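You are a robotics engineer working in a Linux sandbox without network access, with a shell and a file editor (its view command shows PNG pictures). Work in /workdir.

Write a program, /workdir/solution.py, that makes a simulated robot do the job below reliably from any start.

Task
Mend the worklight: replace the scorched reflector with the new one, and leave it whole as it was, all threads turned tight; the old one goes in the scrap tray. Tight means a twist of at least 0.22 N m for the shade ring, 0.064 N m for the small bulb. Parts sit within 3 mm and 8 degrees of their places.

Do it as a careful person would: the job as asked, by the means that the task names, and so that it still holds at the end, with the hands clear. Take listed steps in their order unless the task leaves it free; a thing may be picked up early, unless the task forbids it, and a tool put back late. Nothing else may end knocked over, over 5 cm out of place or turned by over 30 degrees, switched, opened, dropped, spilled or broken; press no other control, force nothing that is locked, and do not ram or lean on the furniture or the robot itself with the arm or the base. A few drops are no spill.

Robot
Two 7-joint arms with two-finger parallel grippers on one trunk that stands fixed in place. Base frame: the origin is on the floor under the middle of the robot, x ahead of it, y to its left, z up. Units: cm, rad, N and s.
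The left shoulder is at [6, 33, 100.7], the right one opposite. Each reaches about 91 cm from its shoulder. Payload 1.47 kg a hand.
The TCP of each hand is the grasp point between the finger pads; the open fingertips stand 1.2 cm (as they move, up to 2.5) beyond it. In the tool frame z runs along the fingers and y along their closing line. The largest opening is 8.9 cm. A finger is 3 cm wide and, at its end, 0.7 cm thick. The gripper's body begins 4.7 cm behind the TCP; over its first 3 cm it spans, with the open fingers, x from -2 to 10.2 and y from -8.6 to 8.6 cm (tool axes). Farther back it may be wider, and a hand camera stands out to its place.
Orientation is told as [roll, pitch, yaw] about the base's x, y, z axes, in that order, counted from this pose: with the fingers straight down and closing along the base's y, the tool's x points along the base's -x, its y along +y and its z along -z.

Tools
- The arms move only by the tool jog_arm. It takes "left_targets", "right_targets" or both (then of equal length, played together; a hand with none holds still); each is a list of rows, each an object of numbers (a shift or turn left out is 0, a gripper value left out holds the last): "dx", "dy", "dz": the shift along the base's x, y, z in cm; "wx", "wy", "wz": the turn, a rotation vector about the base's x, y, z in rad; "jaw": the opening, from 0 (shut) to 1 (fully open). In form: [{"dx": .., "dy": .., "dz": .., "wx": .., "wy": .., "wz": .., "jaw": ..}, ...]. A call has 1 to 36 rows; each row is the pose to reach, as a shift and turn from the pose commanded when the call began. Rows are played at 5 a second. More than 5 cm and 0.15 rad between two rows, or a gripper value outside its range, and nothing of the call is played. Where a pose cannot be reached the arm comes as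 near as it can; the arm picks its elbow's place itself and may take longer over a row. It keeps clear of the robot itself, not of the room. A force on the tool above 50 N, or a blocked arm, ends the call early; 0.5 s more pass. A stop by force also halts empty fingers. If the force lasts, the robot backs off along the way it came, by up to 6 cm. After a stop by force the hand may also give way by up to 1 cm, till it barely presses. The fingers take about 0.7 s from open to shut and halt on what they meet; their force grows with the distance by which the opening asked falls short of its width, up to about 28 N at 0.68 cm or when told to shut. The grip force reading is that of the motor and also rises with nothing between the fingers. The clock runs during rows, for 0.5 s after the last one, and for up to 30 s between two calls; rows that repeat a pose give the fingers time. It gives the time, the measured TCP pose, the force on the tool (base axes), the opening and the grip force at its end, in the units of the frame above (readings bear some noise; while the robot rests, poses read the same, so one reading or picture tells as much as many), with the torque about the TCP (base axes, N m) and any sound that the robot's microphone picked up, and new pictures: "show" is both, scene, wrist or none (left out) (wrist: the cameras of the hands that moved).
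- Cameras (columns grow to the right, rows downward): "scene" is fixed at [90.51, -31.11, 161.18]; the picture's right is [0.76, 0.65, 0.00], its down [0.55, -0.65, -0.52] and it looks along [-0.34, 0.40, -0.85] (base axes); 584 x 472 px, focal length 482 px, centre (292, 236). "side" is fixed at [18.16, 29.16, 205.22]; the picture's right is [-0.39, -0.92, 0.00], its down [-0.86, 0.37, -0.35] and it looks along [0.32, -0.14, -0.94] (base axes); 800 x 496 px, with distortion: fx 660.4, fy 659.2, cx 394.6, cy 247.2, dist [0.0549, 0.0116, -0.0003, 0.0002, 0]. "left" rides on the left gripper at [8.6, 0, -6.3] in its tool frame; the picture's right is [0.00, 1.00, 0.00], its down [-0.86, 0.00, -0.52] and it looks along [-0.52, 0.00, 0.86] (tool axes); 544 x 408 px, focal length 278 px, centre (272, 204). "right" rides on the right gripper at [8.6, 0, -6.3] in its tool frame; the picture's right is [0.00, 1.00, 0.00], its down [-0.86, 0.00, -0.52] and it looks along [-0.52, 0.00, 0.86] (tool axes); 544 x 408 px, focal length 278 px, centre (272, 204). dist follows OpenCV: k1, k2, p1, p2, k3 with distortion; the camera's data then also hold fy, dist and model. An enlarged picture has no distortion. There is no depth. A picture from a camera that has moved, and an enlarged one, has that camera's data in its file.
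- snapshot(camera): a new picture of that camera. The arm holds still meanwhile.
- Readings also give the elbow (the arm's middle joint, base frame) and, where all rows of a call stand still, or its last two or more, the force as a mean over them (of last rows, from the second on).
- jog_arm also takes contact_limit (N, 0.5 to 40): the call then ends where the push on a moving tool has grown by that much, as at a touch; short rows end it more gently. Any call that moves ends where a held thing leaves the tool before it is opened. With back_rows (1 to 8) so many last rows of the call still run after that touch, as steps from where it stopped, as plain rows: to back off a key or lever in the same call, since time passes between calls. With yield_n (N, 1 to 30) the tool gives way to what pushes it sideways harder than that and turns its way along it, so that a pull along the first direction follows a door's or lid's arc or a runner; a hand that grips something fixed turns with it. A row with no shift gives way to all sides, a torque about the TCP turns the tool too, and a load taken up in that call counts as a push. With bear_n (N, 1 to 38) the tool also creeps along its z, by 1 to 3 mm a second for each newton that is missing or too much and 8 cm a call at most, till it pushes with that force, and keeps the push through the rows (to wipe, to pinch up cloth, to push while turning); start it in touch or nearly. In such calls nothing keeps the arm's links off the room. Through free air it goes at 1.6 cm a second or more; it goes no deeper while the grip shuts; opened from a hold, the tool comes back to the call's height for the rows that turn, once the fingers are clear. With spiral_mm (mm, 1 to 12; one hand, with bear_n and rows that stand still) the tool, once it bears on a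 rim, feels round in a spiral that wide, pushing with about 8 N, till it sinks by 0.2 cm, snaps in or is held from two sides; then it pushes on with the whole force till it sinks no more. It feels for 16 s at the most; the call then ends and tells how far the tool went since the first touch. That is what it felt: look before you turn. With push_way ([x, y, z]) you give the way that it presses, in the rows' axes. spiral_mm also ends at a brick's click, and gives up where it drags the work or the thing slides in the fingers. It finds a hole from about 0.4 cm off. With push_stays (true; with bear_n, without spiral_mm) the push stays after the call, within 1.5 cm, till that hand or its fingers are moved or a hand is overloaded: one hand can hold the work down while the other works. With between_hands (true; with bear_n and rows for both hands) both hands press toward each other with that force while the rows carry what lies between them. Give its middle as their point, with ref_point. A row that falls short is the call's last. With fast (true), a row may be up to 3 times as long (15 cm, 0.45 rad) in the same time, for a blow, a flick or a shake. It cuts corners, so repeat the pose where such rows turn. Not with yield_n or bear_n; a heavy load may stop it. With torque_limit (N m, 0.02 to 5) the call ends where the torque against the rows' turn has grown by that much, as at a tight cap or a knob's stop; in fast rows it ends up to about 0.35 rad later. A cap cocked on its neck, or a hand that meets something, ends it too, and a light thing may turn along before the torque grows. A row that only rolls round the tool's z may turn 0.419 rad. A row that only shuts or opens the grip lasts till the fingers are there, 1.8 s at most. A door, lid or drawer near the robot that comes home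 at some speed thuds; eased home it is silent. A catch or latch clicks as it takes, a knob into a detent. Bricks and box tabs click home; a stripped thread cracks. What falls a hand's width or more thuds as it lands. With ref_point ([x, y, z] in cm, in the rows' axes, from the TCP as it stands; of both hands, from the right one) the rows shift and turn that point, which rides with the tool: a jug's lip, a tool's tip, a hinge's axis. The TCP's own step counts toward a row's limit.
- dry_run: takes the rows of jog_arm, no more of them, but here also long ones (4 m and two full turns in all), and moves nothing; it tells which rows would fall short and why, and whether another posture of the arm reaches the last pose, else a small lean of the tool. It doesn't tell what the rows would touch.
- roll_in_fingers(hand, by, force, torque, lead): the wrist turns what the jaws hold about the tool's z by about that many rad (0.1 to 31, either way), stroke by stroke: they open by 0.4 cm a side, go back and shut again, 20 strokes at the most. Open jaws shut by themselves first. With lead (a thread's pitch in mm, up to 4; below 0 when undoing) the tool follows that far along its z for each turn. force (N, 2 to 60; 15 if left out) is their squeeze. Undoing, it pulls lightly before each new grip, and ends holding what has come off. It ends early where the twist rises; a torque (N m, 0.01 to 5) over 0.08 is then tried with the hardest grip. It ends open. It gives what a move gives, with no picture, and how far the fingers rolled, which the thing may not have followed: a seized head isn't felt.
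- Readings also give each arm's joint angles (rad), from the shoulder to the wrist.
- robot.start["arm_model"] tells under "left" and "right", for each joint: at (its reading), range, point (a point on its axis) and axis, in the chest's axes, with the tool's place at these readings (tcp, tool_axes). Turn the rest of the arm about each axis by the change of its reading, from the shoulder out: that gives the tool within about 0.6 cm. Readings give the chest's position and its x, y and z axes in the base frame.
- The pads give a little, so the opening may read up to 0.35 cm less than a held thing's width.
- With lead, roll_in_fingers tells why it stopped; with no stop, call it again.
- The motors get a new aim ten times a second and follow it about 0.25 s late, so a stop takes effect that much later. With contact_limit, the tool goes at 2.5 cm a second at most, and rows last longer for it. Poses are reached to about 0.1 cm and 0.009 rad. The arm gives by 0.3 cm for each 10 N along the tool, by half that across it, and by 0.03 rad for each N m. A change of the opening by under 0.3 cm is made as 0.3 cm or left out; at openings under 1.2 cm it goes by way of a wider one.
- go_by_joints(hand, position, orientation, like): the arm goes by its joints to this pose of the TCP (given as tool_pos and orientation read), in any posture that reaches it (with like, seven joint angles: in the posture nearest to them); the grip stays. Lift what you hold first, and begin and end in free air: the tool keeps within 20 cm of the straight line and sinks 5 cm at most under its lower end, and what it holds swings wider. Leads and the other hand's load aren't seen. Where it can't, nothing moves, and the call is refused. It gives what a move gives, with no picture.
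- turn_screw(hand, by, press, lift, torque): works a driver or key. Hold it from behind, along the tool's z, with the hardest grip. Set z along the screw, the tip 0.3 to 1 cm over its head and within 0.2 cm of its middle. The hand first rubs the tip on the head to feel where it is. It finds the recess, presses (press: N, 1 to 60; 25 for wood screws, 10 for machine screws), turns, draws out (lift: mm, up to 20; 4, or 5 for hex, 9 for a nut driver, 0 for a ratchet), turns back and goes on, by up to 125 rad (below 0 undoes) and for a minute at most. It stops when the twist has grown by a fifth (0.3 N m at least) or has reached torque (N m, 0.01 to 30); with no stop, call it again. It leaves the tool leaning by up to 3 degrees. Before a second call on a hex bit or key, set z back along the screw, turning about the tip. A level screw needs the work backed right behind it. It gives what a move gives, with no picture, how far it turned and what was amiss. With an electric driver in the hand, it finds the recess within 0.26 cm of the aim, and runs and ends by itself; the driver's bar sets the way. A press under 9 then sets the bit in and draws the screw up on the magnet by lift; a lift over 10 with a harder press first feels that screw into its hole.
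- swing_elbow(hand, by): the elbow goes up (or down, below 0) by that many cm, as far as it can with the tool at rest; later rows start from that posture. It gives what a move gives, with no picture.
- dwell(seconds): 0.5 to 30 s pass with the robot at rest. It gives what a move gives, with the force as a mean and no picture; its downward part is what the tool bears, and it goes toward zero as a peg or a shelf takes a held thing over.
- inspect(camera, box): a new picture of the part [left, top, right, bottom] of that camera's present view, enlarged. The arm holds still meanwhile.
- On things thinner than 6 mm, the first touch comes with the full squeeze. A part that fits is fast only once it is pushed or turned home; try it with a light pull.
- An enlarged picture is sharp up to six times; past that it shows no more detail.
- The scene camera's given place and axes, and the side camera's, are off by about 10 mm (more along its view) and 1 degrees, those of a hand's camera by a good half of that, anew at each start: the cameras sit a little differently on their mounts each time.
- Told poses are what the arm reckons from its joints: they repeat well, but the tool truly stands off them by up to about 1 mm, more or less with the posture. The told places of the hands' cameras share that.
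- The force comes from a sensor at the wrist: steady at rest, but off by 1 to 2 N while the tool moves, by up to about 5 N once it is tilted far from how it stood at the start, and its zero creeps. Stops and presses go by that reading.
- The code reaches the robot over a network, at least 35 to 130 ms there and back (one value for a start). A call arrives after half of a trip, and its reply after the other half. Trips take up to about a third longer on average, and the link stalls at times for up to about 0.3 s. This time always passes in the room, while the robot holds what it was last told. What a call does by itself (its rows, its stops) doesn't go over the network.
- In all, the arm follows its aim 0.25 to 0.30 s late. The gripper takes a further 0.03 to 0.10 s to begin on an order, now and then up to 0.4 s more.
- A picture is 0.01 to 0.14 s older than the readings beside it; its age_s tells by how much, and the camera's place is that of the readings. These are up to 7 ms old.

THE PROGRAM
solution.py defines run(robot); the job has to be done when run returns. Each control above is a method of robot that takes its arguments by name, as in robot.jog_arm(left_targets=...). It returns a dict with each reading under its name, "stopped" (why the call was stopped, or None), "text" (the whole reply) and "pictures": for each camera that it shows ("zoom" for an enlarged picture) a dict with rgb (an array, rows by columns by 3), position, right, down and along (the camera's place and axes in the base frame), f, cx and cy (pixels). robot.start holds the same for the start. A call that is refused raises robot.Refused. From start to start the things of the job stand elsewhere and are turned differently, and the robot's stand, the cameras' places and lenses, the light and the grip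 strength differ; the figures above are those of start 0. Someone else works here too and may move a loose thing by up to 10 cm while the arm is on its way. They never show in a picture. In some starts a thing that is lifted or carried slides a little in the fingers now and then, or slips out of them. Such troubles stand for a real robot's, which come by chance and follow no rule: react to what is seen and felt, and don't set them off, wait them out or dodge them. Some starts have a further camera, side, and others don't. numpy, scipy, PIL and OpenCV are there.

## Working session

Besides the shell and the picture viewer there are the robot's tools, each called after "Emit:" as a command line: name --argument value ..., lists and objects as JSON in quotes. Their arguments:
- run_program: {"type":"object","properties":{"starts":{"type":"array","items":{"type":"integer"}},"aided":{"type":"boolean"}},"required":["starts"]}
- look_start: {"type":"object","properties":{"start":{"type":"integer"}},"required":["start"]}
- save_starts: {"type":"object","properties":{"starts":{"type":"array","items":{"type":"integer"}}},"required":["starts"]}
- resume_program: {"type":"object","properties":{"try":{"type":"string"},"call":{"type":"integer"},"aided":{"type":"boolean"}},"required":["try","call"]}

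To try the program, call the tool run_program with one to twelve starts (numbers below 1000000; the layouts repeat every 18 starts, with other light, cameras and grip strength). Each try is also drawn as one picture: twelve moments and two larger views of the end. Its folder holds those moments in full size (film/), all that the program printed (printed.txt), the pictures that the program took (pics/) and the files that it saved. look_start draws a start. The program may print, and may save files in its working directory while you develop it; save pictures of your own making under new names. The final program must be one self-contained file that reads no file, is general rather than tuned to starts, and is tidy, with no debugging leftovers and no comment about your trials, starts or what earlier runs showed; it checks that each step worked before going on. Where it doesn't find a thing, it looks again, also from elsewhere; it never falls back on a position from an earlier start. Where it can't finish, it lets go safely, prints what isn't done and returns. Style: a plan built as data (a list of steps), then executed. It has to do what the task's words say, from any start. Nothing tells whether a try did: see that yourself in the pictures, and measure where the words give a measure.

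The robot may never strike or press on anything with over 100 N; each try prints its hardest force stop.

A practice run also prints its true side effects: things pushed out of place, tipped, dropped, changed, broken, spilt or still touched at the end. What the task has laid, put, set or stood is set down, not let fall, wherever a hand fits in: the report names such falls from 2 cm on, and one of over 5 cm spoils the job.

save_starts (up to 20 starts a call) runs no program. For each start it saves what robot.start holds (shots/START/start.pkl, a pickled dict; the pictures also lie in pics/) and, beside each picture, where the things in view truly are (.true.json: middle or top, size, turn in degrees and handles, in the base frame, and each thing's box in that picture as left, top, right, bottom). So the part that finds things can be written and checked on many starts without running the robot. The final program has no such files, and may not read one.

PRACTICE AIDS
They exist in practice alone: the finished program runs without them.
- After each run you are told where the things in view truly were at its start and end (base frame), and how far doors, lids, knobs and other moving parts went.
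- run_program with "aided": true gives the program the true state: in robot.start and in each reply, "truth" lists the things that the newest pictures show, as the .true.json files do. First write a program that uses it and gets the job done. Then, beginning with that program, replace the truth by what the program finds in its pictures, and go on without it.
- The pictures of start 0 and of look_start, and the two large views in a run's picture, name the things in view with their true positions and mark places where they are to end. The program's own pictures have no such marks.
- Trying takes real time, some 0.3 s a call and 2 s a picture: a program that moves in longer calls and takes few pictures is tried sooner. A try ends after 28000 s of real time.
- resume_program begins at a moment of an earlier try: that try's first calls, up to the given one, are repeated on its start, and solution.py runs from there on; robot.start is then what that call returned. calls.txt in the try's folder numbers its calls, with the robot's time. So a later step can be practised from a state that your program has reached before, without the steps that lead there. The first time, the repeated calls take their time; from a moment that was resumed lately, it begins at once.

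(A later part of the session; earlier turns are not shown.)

View /workdir/v/a.png

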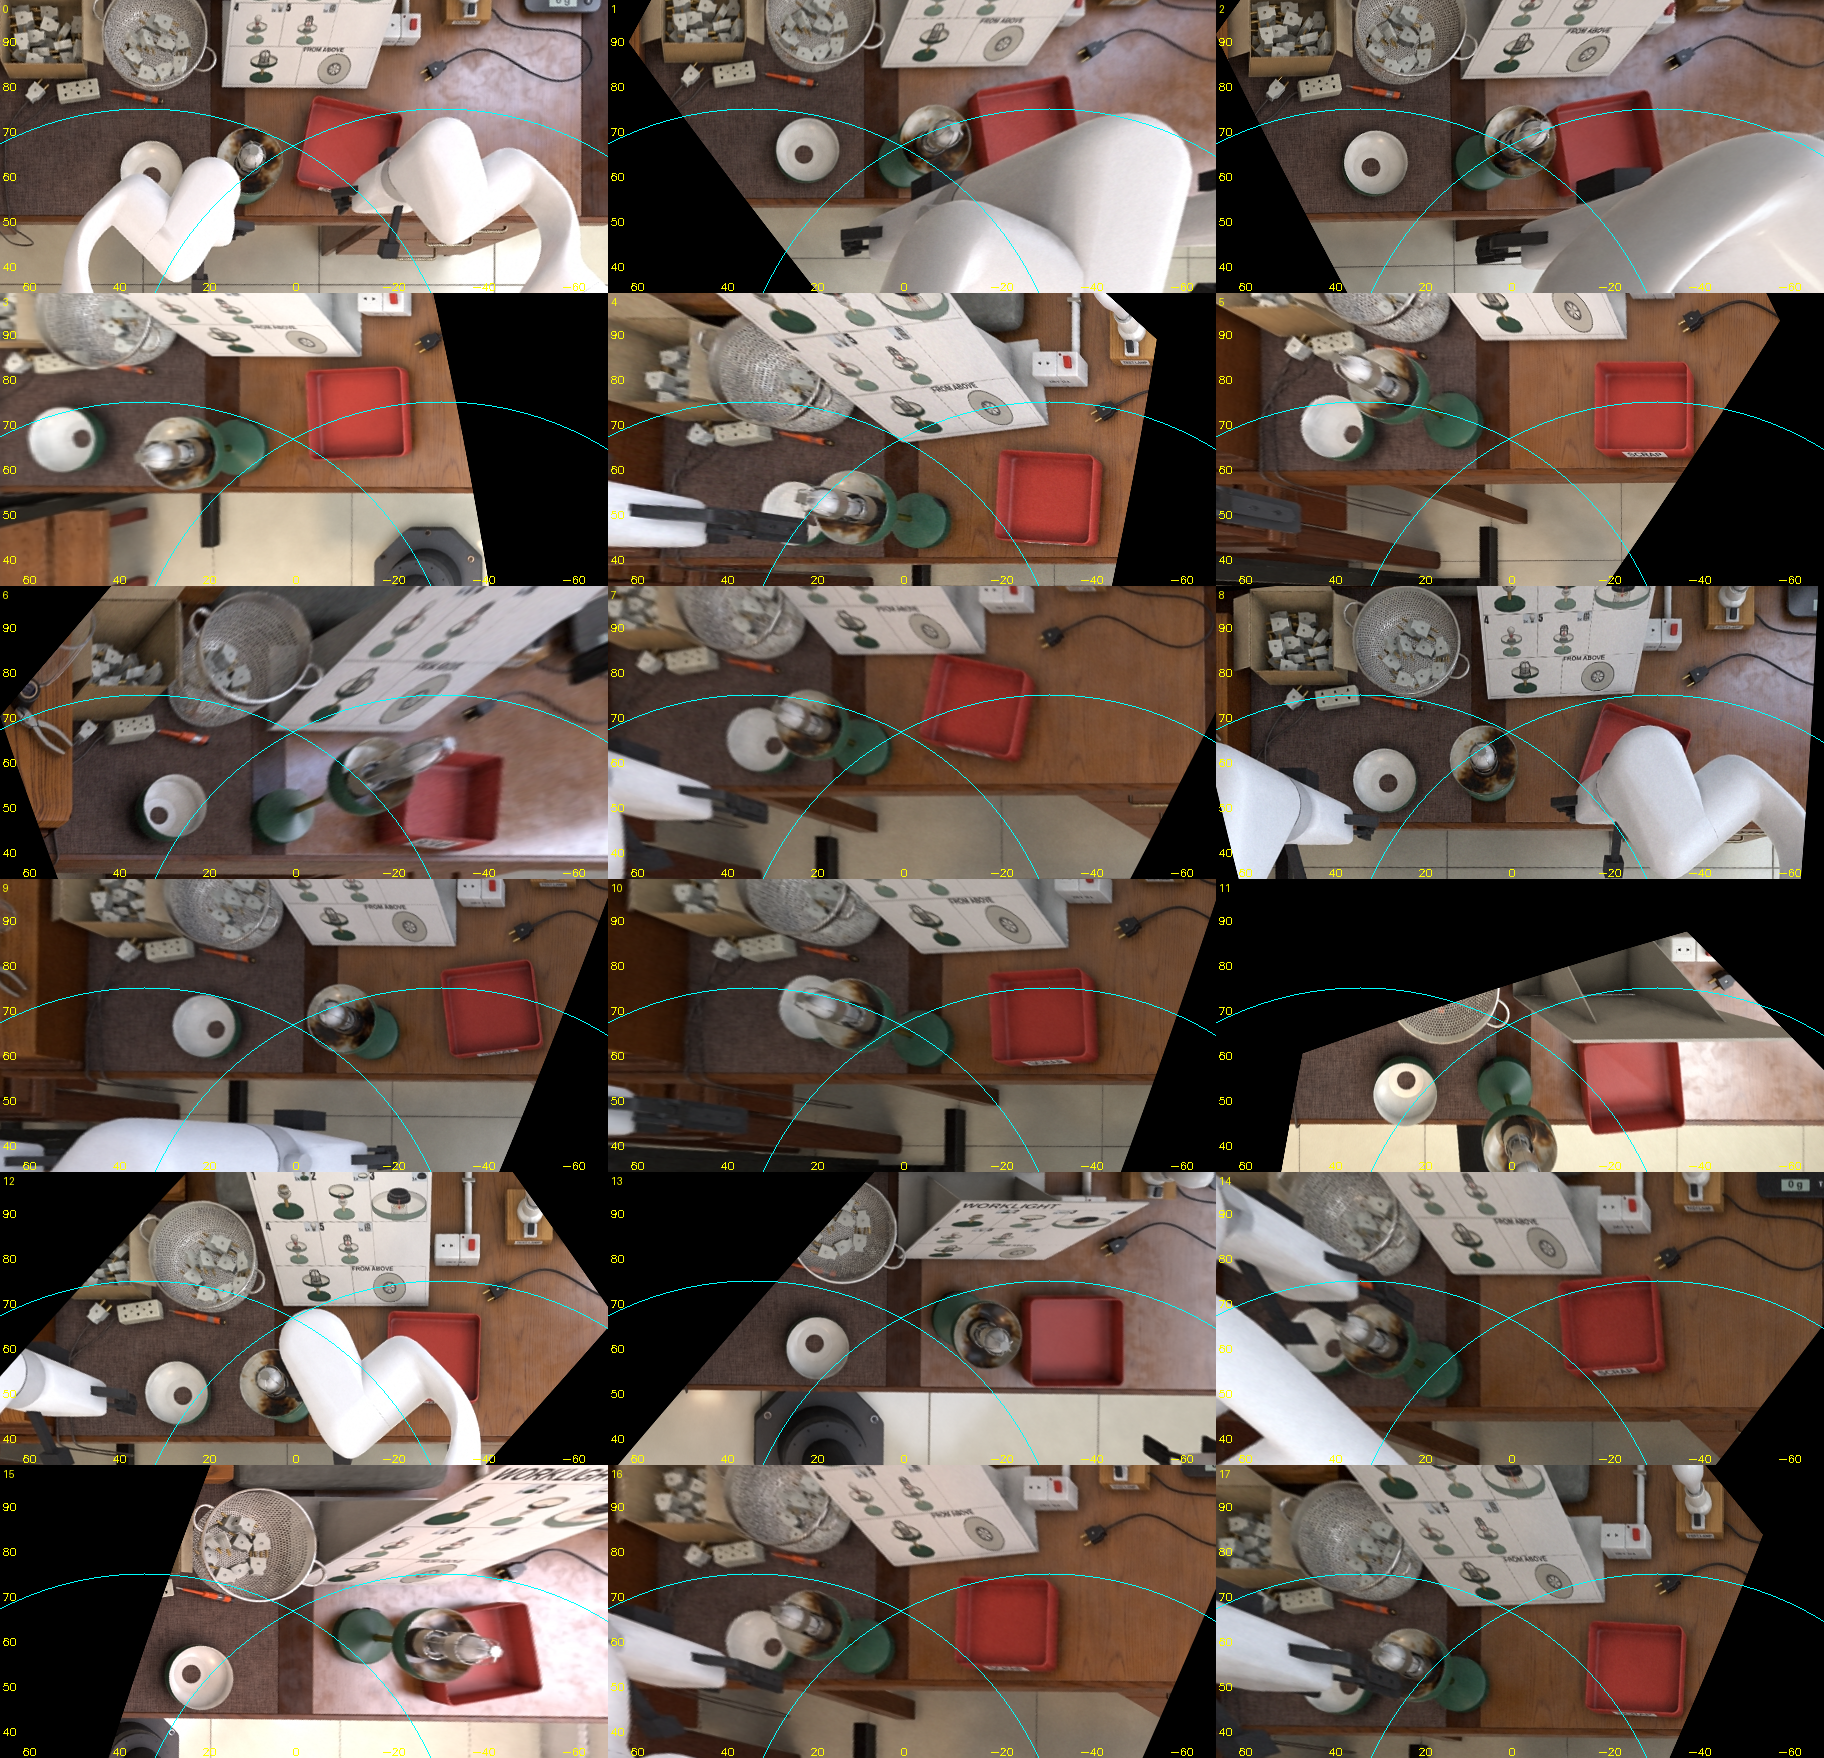

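```bash
cd /workdir; mkdir -p src; cat > src/a_head.py <<'E'
"""Mend the worklight: take it apart, swap the reflector and build it up again.

Lengths are in cm, angles in rad, forces in N and twists in N m; places are in the base frame.
"""
from dataclasses import dataclass, field

import cv2
import numpy as np
from scipy import ndimage
from scipy.spatial.transform import Rotation

UP = np.array([0.0, 0.0, 1.0])
TOOL_DOWN = np.diag([-1.0, 1.0, -1.0])
FULL_OPENING = 8.9


class Trouble(Exception):
    """A step did not work out; it may be tried again."""


def turn(vector):
    return Rotation.from_rotvec(vector).as_matrix()


def turn_between(a, b):
    """The shortest turn, as a rotation vector, that takes direction a to direction b."""
    axis = np.cross(a, b)
    size = np.linalg.norm(axis)
    return axis / size * np.arctan2(size, a @ b) if size > 1e-9 else np.zeros(3)


def angle_between(a, b):
    return float(np.arctan2(np.linalg.norm(np.cross(a, b)), a @ b))


def unit(vector):
    return vector / np.linalg.norm(vector, axis=-1, keepdims=True)


def heading(angle):
    return np.array([np.cos(angle), np.sin(angle), 0.0])


def bearing(vector):
    return float(np.arctan2(vector[1], vector[0]))


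def level_gap(a, b):
    return float(np.hypot(a[0] - b[0], a[1] - b[1]))


def at_height(point, z):
    return np.array([point[0], point[1], z])


def tool_rotation(yaw, lean=0.0, toward=0.0):
    """Fingers down, turned by yaw, then leaning so that they point toward the given bearing."""
    return turn(lean * np.cross(heading(toward), UP)) @ turn(yaw * UP) @ TOOL_DOWN


E
cat > src/b_arm.py <<'E'
# ---------------------------------------------------------------- the arms

class Link:
    """Passes calls to the robot and keeps its newest readings."""

    def __init__(self, robot):
        self.robot = robot
        self.readings = robot.start

    def call(self, name, **arguments):
        reply = getattr(self.robot, name)(**arguments)
        if "left_tool_pos" in reply:
            self.readings = reply
        return reply


def heard(reply, sound):
    return any(line.startswith("heard") and sound in line for line in reply["text"].splitlines())


class Arm:
    WRIST_MARGIN = 0.55

    def __init__(self, link, hand):
        self.link, self.hand = link, hand
        self.side = 1 if hand == "left" else -1
        model = link.robot.start["arm_model"][hand]
        joints, tcp = np.array(model["point"]), np.array(model["tcp"])
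        self.shoulder = np.array(link.readings["chest position"]) + joints[0]
        self.span = np.linalg.norm(joints[3] - joints[1]) + np.linalg.norm(joints[5] - joints[3])
        self.wrist_offset = np.linalg.norm(joints[6] - joints[5])
        self.hand_length = np.linalg.norm(tcp - joints[6])
        self.mount = np.zeros(6)

    def read(self, name):
        return np.array(self.link.readings[f"{self.hand}_{name}"], float)

    @property
    def pos(self):
        return self.read("tool_pos")

    @property
    def rot(self):
        return Rotation.from_euler("xyz", self.read("orientation")).as_matrix() @ TOOL_DOWN

    @property
    def width(self):
        return float(self.read("grip_width"))

    @property
    def force(self):
        mean = f"{self.hand}_mean force" in self.link.readings
        return self.read("mean force" if mean else "wrist_force")

    def outward(self, pos):
        return bearing(pos - self.shoulder)

    def yaw_at(self, pos, roll):
        """The yaw for a wrist roll, counted from where the camera faces the shoulder."""
        return self.outward(pos) + self.side * roll

    def roll_of(self, pos, rot):
        return (self.side * (self.split(rot)[1] - self.outward(pos))) % (2 * np.pi)

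    @staticmethod
    def split(rot):
        """A tool rotation as its lean (a rotation vector) and its yaw."""
        lean = turn_between(-UP, rot[:, 2])
        return lean, bearing(-(turn(-lean) @ rot)[:, 0])

    def spare_reach(self, pos, rot):
        """How far the arm is from being stretched in this pose; below zero it cannot get there."""
        if abs(self.roll_of(pos, rot) - np.pi) > np.pi - self.WRIST_MARGIN:
            return -np.inf
        wrist = pos - self.hand_length * rot[:, 2] - self.shoulder
        along = wrist @ rot[:, 2]
        across = np.linalg.norm(wrist - along * rot[:, 2])
        return self.span - np.hypot(across - self.wrist_offset, along)

    def jog(self, rows, **options):
        return self.link.call("jog_arm", **{f"{self.hand}_targets": rows}, **options)

    def nudge(self, shift=(0, 0, 0), spin=(0, 0, 0), steps=1, hold=0, jaw=None, **options):
        """Shift and turn the commanded pose in equal steps, then stand still for some rows."""
        whole = np.concatenate([shift, spin]).astype(float)
        shares = [k / steps for k in range(1, steps + 1)] + [1.0] * hold
        return self.jog([self.row(share * whole, jaw) for share in shares], **options)

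    @staticmethod
    def row(values, jaw=None):
        row = dict(zip(("dx", "dy", "dz", "wx", "wy", "wz"), map(float, values)))
        if jaw is not None:
            row["jaw"] = float(np.clip(jaw / FULL_OPENING, 0, 1))
        return row

    def sweep(self, pos, rot, step, jaw=None, **options):
        """Go in a straight line, rolling the wrist the way round that its range allows."""
        first_pos, (first_lean, first_yaw) = self.pos, self.split(self.rot)
        lean, yaw = self.split(rot)
        wound = self.yaw_at(first_pos, self.read("joint angles")[6] + np.pi)
        first_yaw += 2 * np.pi * round((wound - first_yaw) / (2 * np.pi))
        if abs((yaw - first_yaw + np.pi) % (2 * np.pi) - np.pi) < 0.2:
            yaw += 2 * np.pi * round((first_yaw - yaw) / (2 * np.pi))
        else:
            yaw = self.yaw_at(pos, self.roll_of(pos, rot))
        swing = np.hypot(yaw - first_yaw, np.linalg.norm(lean - first_lean))
        count = int(np.ceil(max(np.linalg.norm(pos - first_pos) / step, swing / 0.14, 1)))
        path = [(first_pos + s * (pos - first_pos),
                 turn(first_lean + s * (lean - first_lean)) @ tool_rotation(first_yaw + s * (yaw - first_yaw)))
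                for s in np.linspace(0, 1, count + 1)]
        for k in range(0, count, 20):
            origin, facing = path[k]
            rows = [self.row([*(p - origin), *Rotation.from_matrix(r @ facing.T).as_rotvec()], jaw)
                    for p, r in path[k + 1:k + 21]]
            reply = self.jog(rows, **options)
            if reply["stopped"]:
                break
        return reply

    def move(self, pos, rot=None, jaw=None, step=3.0, within=0.4):
        """Go to a pose through free air, and make sure of having got there."""
        rot = self.rot if rot is None else rot
        for _ in range(4):
            reply = self.sweep(pos, rot, step, jaw)
            if reply["stopped"]:
                raise Trouble(f"the {self.hand} arm was stopped: {reply['stopped']}")
            miss = np.linalg.norm(self.pos - pos)
            if miss < within and Rotation.from_matrix(self.rot @ rot.T).magnitude() < 0.02:
                return
        if miss > 0.6:
            raise Trouble(f"the {self.hand} arm fell {miss:.1f} cm short")

    def travel(self, pos, rot, height, jaw=None, within=0.4):
        """Rise to a safe height, cross over at no less than that, and come down to the pose."""
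        if self.pos[2] < height - 0.5:
            self.move(at_height(self.pos, height), step=2.0)
        if pos[2] < height - 0.5:
            self.move(at_height(pos, height), rot, jaw)
        self.move(pos, rot, jaw, within=within)

    def feel(self, shift, limit=3.0, step=0.15):
        """Creep on until something is touched; tells whether it was."""
        steps = int(np.clip(np.ceil(np.linalg.norm(shift) / step), 1, 36))
        return bool(self.nudge(shift, steps=steps, contact_limit=limit)["stopped"])

    def set_jaw(self, opening):
        return self.nudge(hold=1, jaw=opening)

    def look(self):
        return View(self.link.call("snapshot", camera=self.hand)["pictures"][self.hand], self)


E
cat > dev/log.py <<'E'

# ---- development harness
import pickle as _pk, time as _tm
np.set_printoptions(precision=2,suppress=True)
class Spy:
    def __init__(s,robot):
        s._r=robot; s.start=robot.start; s.Refused=robot.Refused; s.log=[]; s.T={}; s.last=robot.start; s.n=0; s.tag=''; s.verbose=True
        s._see(robot.start)
    def _see(s,r):
        for t in r.get('truth') or []:
            if 'centre' in t: s.T[t['name']]=t
    def c(s,n): return np.array(s.T[n]['centre'])
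    def __getattr__(s,name):
        def f(**kw):
            r=getattr(s._r,name)(**kw); s.n+=1; s._see(r)
            if 'left_tool_pos' in r: s.last=r
            h=kw.get('hand') or kw.get('camera') or ('left' if 'left_targets' in kw else 'right')
            for cam,p in (r.get('pictures') or {}).items():
                q=dict(p); q['rgb']=cv2.imencode('.png',p['rgb'])[1]
                s.log.append(dict(n=s.n,tag=s.tag,cam=cam,pic=q,read={k:v for k,v in s.last.items() if k.startswith(cam+'_')},truth={t['name']:t for t in r.get('truth') or [] if 'centre' in t}))
            if s.verbose and name not in('snapshot','inspect') and h in('left','right'):
                ex=[l[:110] for l in r['text'].split('\n') if not l.startswith(('left_','right_','chest','clock')) and 'joints allow' not in l]
                o={k:v for k,v in kw.items() if not k.endswith('targets') and k!='hand'}
                print(f"   #{s.n} {name[:4]} {h[0]} t{r['clock']:.0f}",r[h+'_tool_pos'],r[h+'_orientation'],'F',r.get(h+'_mean force',r[h+'_wrist_force']),'T',r[h+'_wrist_torque'][2],'w',r[h+'_grip_width'],'j7',r[h+'_joint angles'][6],o or '',ex or '')
            return r
        return f
    def save(s): _pk.dump(s.log,open('log.pkl','wb'))
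E
cat > dev/e13.py <<'E'
class View:
    def __init__(s,p,a): pass
def aim(arm,target,dist,roll):
    for lean in np.arange(0,.9,.1):
        rot=tool_rotation(arm.yaw_at(target,roll),lean,arm.outward(target))
        pos=target-dist*rot[:,2]
        if arm.spare_reach(pos,rot)>1.5: return pos,rot
def run(robot):
    spy=Spy(robot); link=Link(spy); arms=[Arm(link,h) for h in('left','right')]
    try:
        rest=lambda a:a.travel(np.array([36,40*a.side,104.]),tool_rotation(a.side*np.pi),102)
        for a in arms: a.travel(np.array([40,30*a.side,104.]),tool_rotation(a.side*np.pi),102,jaw=8.9)
        for a in arms:
            for y in (14,42):
                spy.tag='survey'
                a.travel(np.array([56,y*a.side,103.]),tool_rotation(np.pi,.54,0),102); a.look()
            L=spy.c('worklight')
            for roll in (1.0,3.1,5.2):
                spy.tag='cal'
                p,r=aim(a,at_height(L,83.4),14,roll); a.travel(p,r,95); a.look()
            rest(a)
    finally: spy.save()
E
cat src/a_head.py src/b_arm.py dev/log.py dev/e13.py > solution.py
```

```text
(no output)
```

Emit:
run_program --starts '[5,9,4]' --aided true

```text
start 5: the program crashed; ended at 35 s after 21 calls; force stops 0; side effects: none; picture: runs/017_start5/film.png
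truly, at the start (base frame, cm): worklight middle [72.0, 12.3, 77.3], turned -86.0 degrees; new reflector middle [69.6, 35.8, 73.5], turned 103.0 degrees; shade ring middle [72.0, 12.3, 81.5], turned -86.0 degrees; small bulb middle [72.0, 12.3, 84.3], turned -86.0 degrees; wire guard middle [72.0, 12.3, 85.4], turned -86.0 degrees; scorched reflector middle [72.0, 12.3, 81.9], turned -86.0 degrees; scrap tray top [73.0, -31.3, 72.4], turned -91.0 degrees
truly, at the end (base frame, cm): worklight middle [72.0, 12.3, 77.3], turned -86.0 degrees; new reflector middle [69.6, 35.8, 73.5], turned 103.0 degrees; shade ring middle [72.0, 12.3, 81.5], turned -86.0 degrees; small bulb middle [72.0, 12.3, 84.3], turned -86.0 degrees; wire guard middle [72.0, 12.3, 85.4], turned -86.0 degrees; scorched reflector middle [72.0, 12.3, 81.9], turned -86.0 degrees; scrap tray top [73.0, -31.3, 72.4], turned -91.0 degrees; orange tester screwdriver middle [88.0, 25.1, 72.6], turned -12.0 degrees; white plug middle [92.2, 22.9, 74.0], turned 161.0 degrees; white plug middle [94.7, 15.0, 73.7], turned 85.0 degrees; white plug middle [92.8, 19.1, 73.3], turned -151.0 degrees; steel colander middle [97.5, 20.6, 76.3], turned -117.0 degrees; white plug middle [98.5, 14.2, 73.7], turned -82.0 degrees; white plug middle [96.5, 25.7, 73.4], turned 137.0 degrees; white plug middle [99.3, 18.7, 73.3], turned 150.0 degrees; white plug middle [98.7, 22.2, 74.3], turned -72.0 degrees
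truly, parts that move: pliers handle turns from 0 (shut) to 36 (open) degrees: 0 at the start, 0 to 0 on the way, 0 at the end
7 j7 -1.908  ['left hand out of reach, approached as far as the arm can: row 3 (row 3: the arm is stretched; short by 0.3 cm ']
   #12 jog_ l t26 [71.86, 12.32, 97.31] [-0.002, 0.003, 2.656] F [0.0, 0.0, -0.1] T 0.0 w 8.87 j7 -0.213  ['left hand out of reach, approached as far as the arm can: row 13 (row 13: the arm is stretched; short by 0.2 c']
   #13 jog_ l t27 [71.78, 12.34, 97.4] [-0.002, 0.005, 2.794] F [-0.2, -0.1, -0.1] T 0.0 w 8.87 j7 -0.075  
   #15 jog_ l t28 [71.8, 12.36, 97.33] [-0.002, 0.004, 2.988] F [-0.2, -0.1, 0.2] T 0.01 w 8.87 j7 0.115  ['left hand out of reach, approached as far as the arm can: row 2 (row 2: the arm is stretched; short by 0.3 cm ']
   #16 jog_ l t32 [71.83, 12.39, 97.39] [0.009, 0.002, -1.382] F [-0.2, 0.0, 0.0] T 0.0 w 8.87 j7 2.039  
   #18 jog_ l t32 [71.84, 12.39, 97.4] [0.009, 0.0, -1.384] F [-0.3, -0.1, 0.0] T 0.0 w 8.87 j7 2.037  ['left hand out of reach, approached as far as the arm can: row 1 (row 1: the arm is stretched; short by 1.6 cm ']
   #19 jog_ l t33 [71.66, 12.42, 98.03] [0.007, 0.0, -1.384] F [-0.2, 0.0, 0.0] T 0.0 w 8.87 j7 2.035  ['left hand out of reach, approached as far as the arm can: row 1 (row 1: the arm is stretched; short by 0.9 cm ']
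   #20 jog_ l t34 [71.58, 12.4, 98.29] [0.01, 0.0, -1.384] F [-0.3, -0.1, 0.0] T 0.01 w 8.87 j7 2.039  ['left hand out of reach, approached as far as the arm can: row 1 (row 1: the arm is stretched; short by 1.8 cm ']
   #21 jog_ l t35 [71.5, 12.49, 98.57] [0.01, 0.0, -1.384] F [-0.2, -0.1, 0.1] T 0.0 w 8.87 j7 2.037  ['left hand out of reach, approached as far as the arm can: row 1 (row 1: the arm is stretched; short by 1.6 cm ']
Traceback (most recent call last):
  File "solution.py", line 260, in run
    rest(a)
    ~~~~^^^
  File "solution.py", line 250, in <lambda>
    rest=lambda a:a.travel(np.array([36,40*a.side,104.]),tool_rotation(a.side*np.pi),102)
                  ~~~~~~~~^^^^^^^^^^^^^^^^^^^^^^^^^^^^^^^^^^^^^^^^^^^^^^^^^^^^^^^^^^^^^^^
  File "solution.py", line 196, in travel
    self.move(at_height(self.pos, height), step=2.0)
    ~~~~~~~~~^^^^^^^^^^^^^^^^^^^^^^^^^^^^^^^^^^^^^^^
  File "solution.py", line 191, in move
    raise Trouble(f"the {self.hand} arm fell {miss:.1f} cm short")
<run_path>.Trouble: the left arm fell 3.4 cm short

start 9: the program crashed; ended at 29 s after 13 calls; force stops 0; side effects: none; picture: runs/017_start9/film.png
truly, at the start (base frame, cm): worklight middle [65.7, -17.7, 77.3], turned -118.0 degrees; new reflector middle [66.2, 17.6, 73.5], turned 1.0 degrees; shade ring middle [65.7, -17.7, 81.5], turned -118.0 degrees; small bulb middle [65.7, -17.7, 84.3], turned -118.0 degrees; wire guard middle [65.7, -17.7, 85.4], turned -118.0 degrees; scorched reflector middle [65.7, -17.7, 81.9], turned -118.0 degrees; scrap tray top [70.6, -45.0, 72.4], turned -82.0 degrees
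truly, at the end (base frame, cm): worklight middle [65.7, -17.7, 77.3], turned -118.0 degrees; new reflector middle [66.2, 17.6, 73.5], turned 1.0 degrees; shade ring middle [65.7, -17.7, 81.5], turned -118.0 degrees; small bulb middle [65.7, -17.7, 84.3], turned -118.0 degrees; wire guard middle [65.7, -17.7, 85.4], turned -118.0 degrees; scorched reflector middle [65.7, -17.7, 81.9], turned -118.0 degrees; scrap tray top [70.6, -45.0, 72.4], turned -82.0 degrees; worklight leaflet middle [95.0, -20.0, 85.3], turned -90.0 degrees; scrap tray middle [70.6, -45.0, 73.7], turned -82.0 degrees; white plug middle [89.7, 5.0, 73.7], turned 85.0 degrees; orange tester screwdriver middle [83.0, 15.1, 72.6], turned -12.0 degrees; white plug middle [87.8, 9.1, 73.3], turned -151.0 degrees; white plug middle [87.2, 12.9, 74.0], turned 161.0 degrees; white plug middle [93.5, 4.2, 73.7], turned -82.0 degrees; steel colander middle [92.5, 10.6, 76.3], turned -117.0 degrees
truly, parts that move: pliers handle turns from 0 (shut) to 36 (open) degrees: 0 at the start, 0 to 0 on the way, 0 at the end
   #1 jog_ l t5 [39.87, 26.92, 104.44] [0.004, 0.002, 2.73] F [0.0, 0.2, 0.1] T 0.0 w 8.88 j7 -0.269  
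   #2 jog_ l t6 [40.0, 30.05, 103.94] [0.005, 0.0, -3.138] F [0.1, 0.2, 0.2] T 0.0 w 8.88 j7 0.047  
   #3 jog_ r t11 [39.92, -30.75, 104.66] [-0.002, -0.002, 2.733] F [-0.4, -0.2, 0.4] T 0.0 w 8.88 j7 0.307  
   #4 jog_ r t12 [40.02, -29.99, 104.0] [0.0, -0.002, -3.138] F [-0.4, 0.0, 0.1] T 0.0 w 8.88 j7 -0.051  
   #5 jog_ l t15 [55.97, 14.01, 103.0] [-0.005, 0.539, 3.141] F [0.4, 0.0, 0.1] T 0.0 w 8.88 j7 0.604  
   #7 jog_ l t18 [56.07, 41.96, 103.05] [0.003, 0.543, -3.14] F [0.3, 0.0, 0.1] T 0.01 w 8.88 j7 -0.305  
   #9 jog_ l t24 [63.15, -13.1, 97.42] [-0.181, -0.105, 0.438] F [-0.3, 0.4, -0.2] T 0.0 w 8.88 j7 -1.925  
   #10 jog_ l t25 [63.3, -14.58, 97.18] [-0.18, -0.105, 0.366] F [0.1, 0.0, 0.2] T 0.0 w 8.88 j7 -2.035  ['left hand out of reach, approached as far as the arm can: row 1 (row 1: the arm is stretched; short by 1.3 cm ']
   #11 jog_ l t26 [63.23, -14.63, 97.26] [-0.178, -0.105, 0.358] F [0.0, 0.2, 0.1] T -0.01 w 8.88 j7 -2.044  ['left hand out of reach, approached as far as the arm can: row 1 (row 1: the arm is stretched; short by 1.3 cm ']
   #12 jog_ l t28 [63.19, -14.75, 97.18] [-0.178, -0.105, 0.349] F [0.0, 0.0, -0.2] T 0.01 w 8.88 j7 -2.047  ['left hand out of reach, approached as far as the arm can: row 1 (row 1: the arm is stretched; short by 1.2 cm ']
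   #13 jog_ l t29 [63.14, -14.88, 97.03] [-0.175, -0.112, 0.34] F [0.1, 0.4, -0.1] T 0.0 w 8.88 j7 -2.056  ['left hand out of reach, approached as far as the arm can: row 1 (row 1: the arm is stretched; short by 1.2 cm ']
Traceback (most recent call last):
  File "solution.py", line 259, in run
    p,r=aim(a,at_height(L,83.4),14,roll); a.travel(p,r,95); a.look()
                                          ~~~~~~~~^^^^^^^^
  File "solution.py", line 199, in travel
    self.move(pos, rot, jaw, within=within)
    ~~~~~~~~~^^^^^^^^^^^^^^^^^^^^^^^^^^^^^^
  File "solution.py", line 191, in move
    raise Trouble(f"the {self.hand} arm fell {miss:.1f} cm short")
<run_path>.Trouble: the left arm fell 1.1 cm short

start 4: the program ran to its end; ended at 57 s after 29 calls; force stops 0; side effects: none; picture: runs/017_start4/film.png
truly, at the start (base frame, cm): worklight middle [49.5, -5.9, 77.3], turned -139.0 degrees; new reflector middle [50.6, 18.2, 73.5], turned -138.0 degrees; shade ring middle [49.5, -5.9, 81.5], turned -139.0 degrees; small bulb middle [49.5, -5.9, 84.3], turned -139.0 degrees; wire guard middle [49.5, -5.9, 85.4], turned -139.0 degrees; scorched reflector middle [49.5, -5.9, 81.9], turned -139.0 degrees; scrap tray top [53.9, -35.1, 72.4], turned -93.0 degrees; scrap tray middle [53.9, -35.1, 73.7], turned -93.0 degrees; orange tester screwdriver middle [68.0, 20.1, 72.6], turned -12.0 degrees; white plug middle [72.2, 17.9, 74.0], turned 161.0 degrees; white plug middle [72.8, 14.1, 73.3], turned -151.0 degrees; white plug middle [74.7, 10.0, 73.7], turned 85.0 degrees; steel colander middle [77.5, 15.6, 76.3], turned -117.0 degrees; worklight leaflet middle [78.4, -16.3, 85.3], turned -83.0 degrees; three-way socket block middle [68.7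, 32.3, 73.0], turned -171.0 degrees; white plug middle [76.5, 20.7, 73.4], turned 137.0 degrees
truly, at the end (base frame, cm): worklight middle [49.5, -5.9, 77.3], turned -139.0 degrees; new reflector middle [50.6, 18.2, 73.5], turned -138.0 degrees; shade ring middle [49.5, -5.9, 81.5], turned -139.0 degrees; small bulb middle [49.5, -5.9, 84.3], turned -139.0 degrees; wire guard middle [49.5, -5.9, 85.4], turned -139.0 degrees; scorched reflector middle [49.5, -5.9, 81.9], turned -139.0 degrees; scrap tray top [53.9, -35.1, 72.4], turned -93.0 degrees; scrap tray middle [53.9, -35.1, 73.7], turned -93.0 degrees; extension cord middle [48.2, 48.2, 67.3]; insulating tape roll middle [66.4, 62.1, 81.4], turned -70.0 degrees; plug cover middle [68.3, 42.0, 73.1], turned 48.0 degrees; black screwdriver middle [61.6, 67.0, 81.4], turned 95.0 degrees
truly, parts that move: right box flap turns from 0 (shut) to 212 (open) degrees: 212 at the start, 212 to 212 on the way, 212 at the end; pliers handle turns from 0 (shut) to 36 (open) degrees: 0 at the start, 0 to 0 on the way, 0 at the end; outlet switch turns from -12 (shut) to 12 (open) degrees: -12 at the start, -12 to -12 on the way, -12 at the end; lamp switch turns from -12 (shut) to 12 (open) degrees: -12 at the start, -12 to -12 on the way, -12 at the end
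   #1 jog_ l t5 [41.02, 27.76, 104.06] [0.0, 0.005, 2.735] F [-0.2, 0.0, 0.5] T 0.0 w 8.88 j7 -0.309  
   #2 jog_ l t6 [40.0, 30.05, 103.93] [0.0, 0.005, -3.135] F [0.3, 0.1, 0.1] T 0.0 w 8.88 j7 0.026  
   #3 jog_ r t10 [40.18, -28.72, 103.69] [-0.002, 0.002, -2.731] F [0.3, -0.1, -0.1] T 0.01 w 8.88 j7 -0.082  
   #4 jog_ r t12 [39.97, -29.99, 103.98] [-0.002, 0.002, 3.138] F [0.0, 0.2, -0.1] T 0.0 w 8.88 j7 0.281  
   #5 jog_ l t14 [56.0, 13.9, 103.06] [-0.002, 0.536, 3.138] F [0.1, 1.4, 0.4] T -0.11 w 8.88 j7 0.578  
   #7 jog_ l t17 [55.95, 42.09, 102.95] [0.0, 0.538, 3.138] F [0.6, 1.0, 0.8] T -0.08 w 8.88 j7 -0.332  
   #9 jog_ l t21 [49.83, -3.57, 97.65] [-0.01, -0.021, 0.414] F [-0.1, 0.4, 0.2] T -0.01 w 8.88 j7 -1.937  
   #10 jog_ l t22 [49.57, -5.94, 97.48] [-0.002, 0.0, 0.277] F [0.2, -0.2, 0.2] T 0.0 w 8.88 j7 -2.032  
   #12 jog_ l t26 [49.49, -5.9, 97.35] [0.003, 0.002, 2.365] F [0.0, 0.3, 0.2] T 0.0 w 8.88 j7 -0.017  
   #14 jog_ l t30 [49.48, -5.87, 97.39] [0.0, -0.002, -1.807] F [0.1, 0.3, 0.1] T 0.01 w 8.88 j7 2.028  
   #16 jog_ l t31 [49.47, -5.83, 102.0] [-0.003, 0.0, -1.81] F [0.0, 0.0, 0.0] T 0.0 w 8.88 j7 2.028  
   #17 jog_ l t35 [36.03, 40.0, 104.03] [0.003, -0.004, 3.14] F [0.1, 0.0, -0.1] T 0.0 w 8.88 j7 0.176  
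   #18 jog_ r t37 [56.04, -13.96, 103.06] [0.002, 0.532, 3.14] F [0.9, 0.5, 2.1] T -0.05 w 8.88 j7 0.695  
   #20 jog_ r t40 [55.99, -42.0, 102.94] [-0.002, 0.546, -3.14] F [0.5, 1.2, 1.8] T -0.09 w 8.88 j7 -0.066  
   #22 jog_ r t45 [49.51, -5.89, 97.45] [0.003, -0.004, -0.436] F [-0.2, -0.2, 0.2] T -0.01 w 8.88 j7 -2.206  
   #24 jog_ r t48 [49.44, -5.94, 97.4] [0.002, 0.005, -2.55] F [0.2, 0.1, -0.2] T 0.01 w 8.88 j7 -0.131  
   #26 jog_ r t52 [49.5, -5.92, 97.39] [-0.007, -0.002, 1.64] F [0.1, -0.2, 0.4] T -0.02 w 8.88 j7 1.901  
   #28 jog_ r t54 [49.49, -5.92, 102.0] [-0.008, -0.002, 1.639] F [0.0, 0.0, 0.0] T 0.0 w 8.88 j7 1.932  
   #29 jog_ r t57 [35.98, -40.04, 103.99] [0.007, 0.003, -3.134] F [0.0, -0.5, -0.3] T 0.0 w 8.88 j7 0.59
```

```bash
cd /workdir; ls runs/*start5 runs/*start9; cut -c1-200 runs/*start5/printed.txt
```

```text
runs/017_start5:
calls.txt
film
film.png
log.pkl
pics
printed.txt
solution.py

runs/017_start9:
calls.txt
film
film.png
log.pkl
pics
printed.txt
solution.py
   #1 jog_ l t5 [40.04, 29.09, 104.57] [0.003, -0.002, 2.73] F [0.0, -0.1, 0.0] T 0.0 w 8.87 j7 -0.105  
   #2 jog_ l t6 [39.96, 30.02, 103.98] [0.004, -0.002, -3.139] F [0.0, 0.0, -0.1] T 0.01 w 8.87 j7 0.264  
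   #3 jog_ r t10 [39.69, -27.49, 104.73] [-0.004, 0.0, -2.733] F [0.0, 0.0, 0.3] T 0.01 w 8.87 j7 -0.204  
   #4 jog_ r t12 [40.01, -30.04, 104.0] [-0.003, 0.0, 3.138] F [0.0, 0.3, 0.0] T 0.0 w 8.87 j7 0.133  
   #5 jog_ l t14 [56.02, 13.95, 103.0] [-0.005, 0.537, 3.135] F [0.4, -0.2, -0.3] T 0.01 w 8.87 j7 0.689  
   #7 jog_ l t17 [56.0, 42.0, 102.97] [0.005, 0.543, -3.138] F [0.6, -0.4, -0.3] T 0.04 w 8.87 j7 -0.077  
   #9 jog_ l t21 [71.85, 12.38, 97.3] [-0.005, 0.002, 0.698] F [-0.1, 0.6, 0.1] T 0.01 w 8.87 j7 -2.187  
   #11 jog_ l t22 [71.8, 12.47, 97.32] [-0.003, 0.001, 0.978] F [-0.1, 0.0, 0.2] T 0.0 w 8.87 j7 -1.908  ['left hand out of reach, approached as far as the arm can: row 3 (row 3: the arm is stretched;
   #12 jog_ l t26 [71.86, 12.32, 97.31] [-0.002, 0.003, 2.656] F [0.0, 0.0, -0.1] T 0.0 w 8.87 j7 -0.213  ['left hand out of reach, approached as far as the arm can: row 13 (row 13: the arm is stretch
   #13 jog_ l t27 [71.78, 12.34, 97.4] [-0.002, 0.005, 2.794] F [-0.2, -0.1, -0.1] T 0.0 w 8.87 j7 -0.075  
   #15 jog_ l t28 [71.8, 12.36, 97.33] [-0.002, 0.004, 2.988] F [-0.2, -0.1, 0.2] T 0.01 w 8.87 j7 0.115  ['left hand out of reach, approached as far as the arm can: row 2 (row 2: the arm is stretched
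   #16 jog_ l t32 [71.83, 12.39, 97.39] [0.009, 0.002, -1.382] F [-0.2, 0.0, 0.0] T 0.0 w 8.87 j7 2.039  
   #18 jog_ l t32 [71.84, 12.39, 97.4] [0.009, 0.0, -1.384] F [-0.3, -0.1, 0.0] T 0.0 w 8.87 j7 2.037  ['left hand out of reach, approached as far as the arm can: row 1 (row 1: the arm is stretched; s
   #19 jog_ l t33 [71.66, 12.42, 98.03] [0.007, 0.0, -1.384] F [-0.2, 0.0, 0.0] T 0.0 w 8.87 j7 2.035  ['left hand out of reach, approached as far as the arm can: row 1 (row 1: the arm is stretched; s
   #20 jog_ l t34 [71.58, 12.4, 98.29] [0.01, 0.0, -1.384] F [-0.3, -0.1, 0.0] T 0.01 w 8.87 j7 2.039  ['left hand out of reach, approached as far as the arm can: row 1 (row 1: the arm is stretched; s
   #21 jog_ l t35 [71.5, 12.49, 98.57] [0.01, 0.0, -1.384] F [-0.2, -0.1, 0.1] T 0.0 w 8.87 j7 2.037  ['left hand out of reach, approached as far as the arm can: row 1 (row 1: the arm is stretched; sh
Traceback (most recent call last):
  File "solution.py", line 260, in run
    rest(a)
    ~~~~^^^
  File "solution.py", line 250, in <lambda>
    rest=lambda a:a.travel(np.array([36,40*a.side,104.]),tool_rotation(a.side*np.pi),102)
                  ~~~~~~~~^^^^^^^^^^^^^^^^^^^^^^^^^^^^^^^^^^^^^^^^^^^^^^^^^^^^^^^^^^^^^^^
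  File "solution.py", line 196, in travel
    self.move(at_height(self.pos, height), step=2.0)
    ~~~~~~~~~^^^^^^^^^^^^^^^^^^^^^^^^^^^^^^^^^^^^^^^
  File "solution.py", line 191, in move
    raise Trouble(f"the {self.hand} arm fell {miss:.1f} cm short")
<run_path>.Trouble: the left arm fell 3.4 cm short
```

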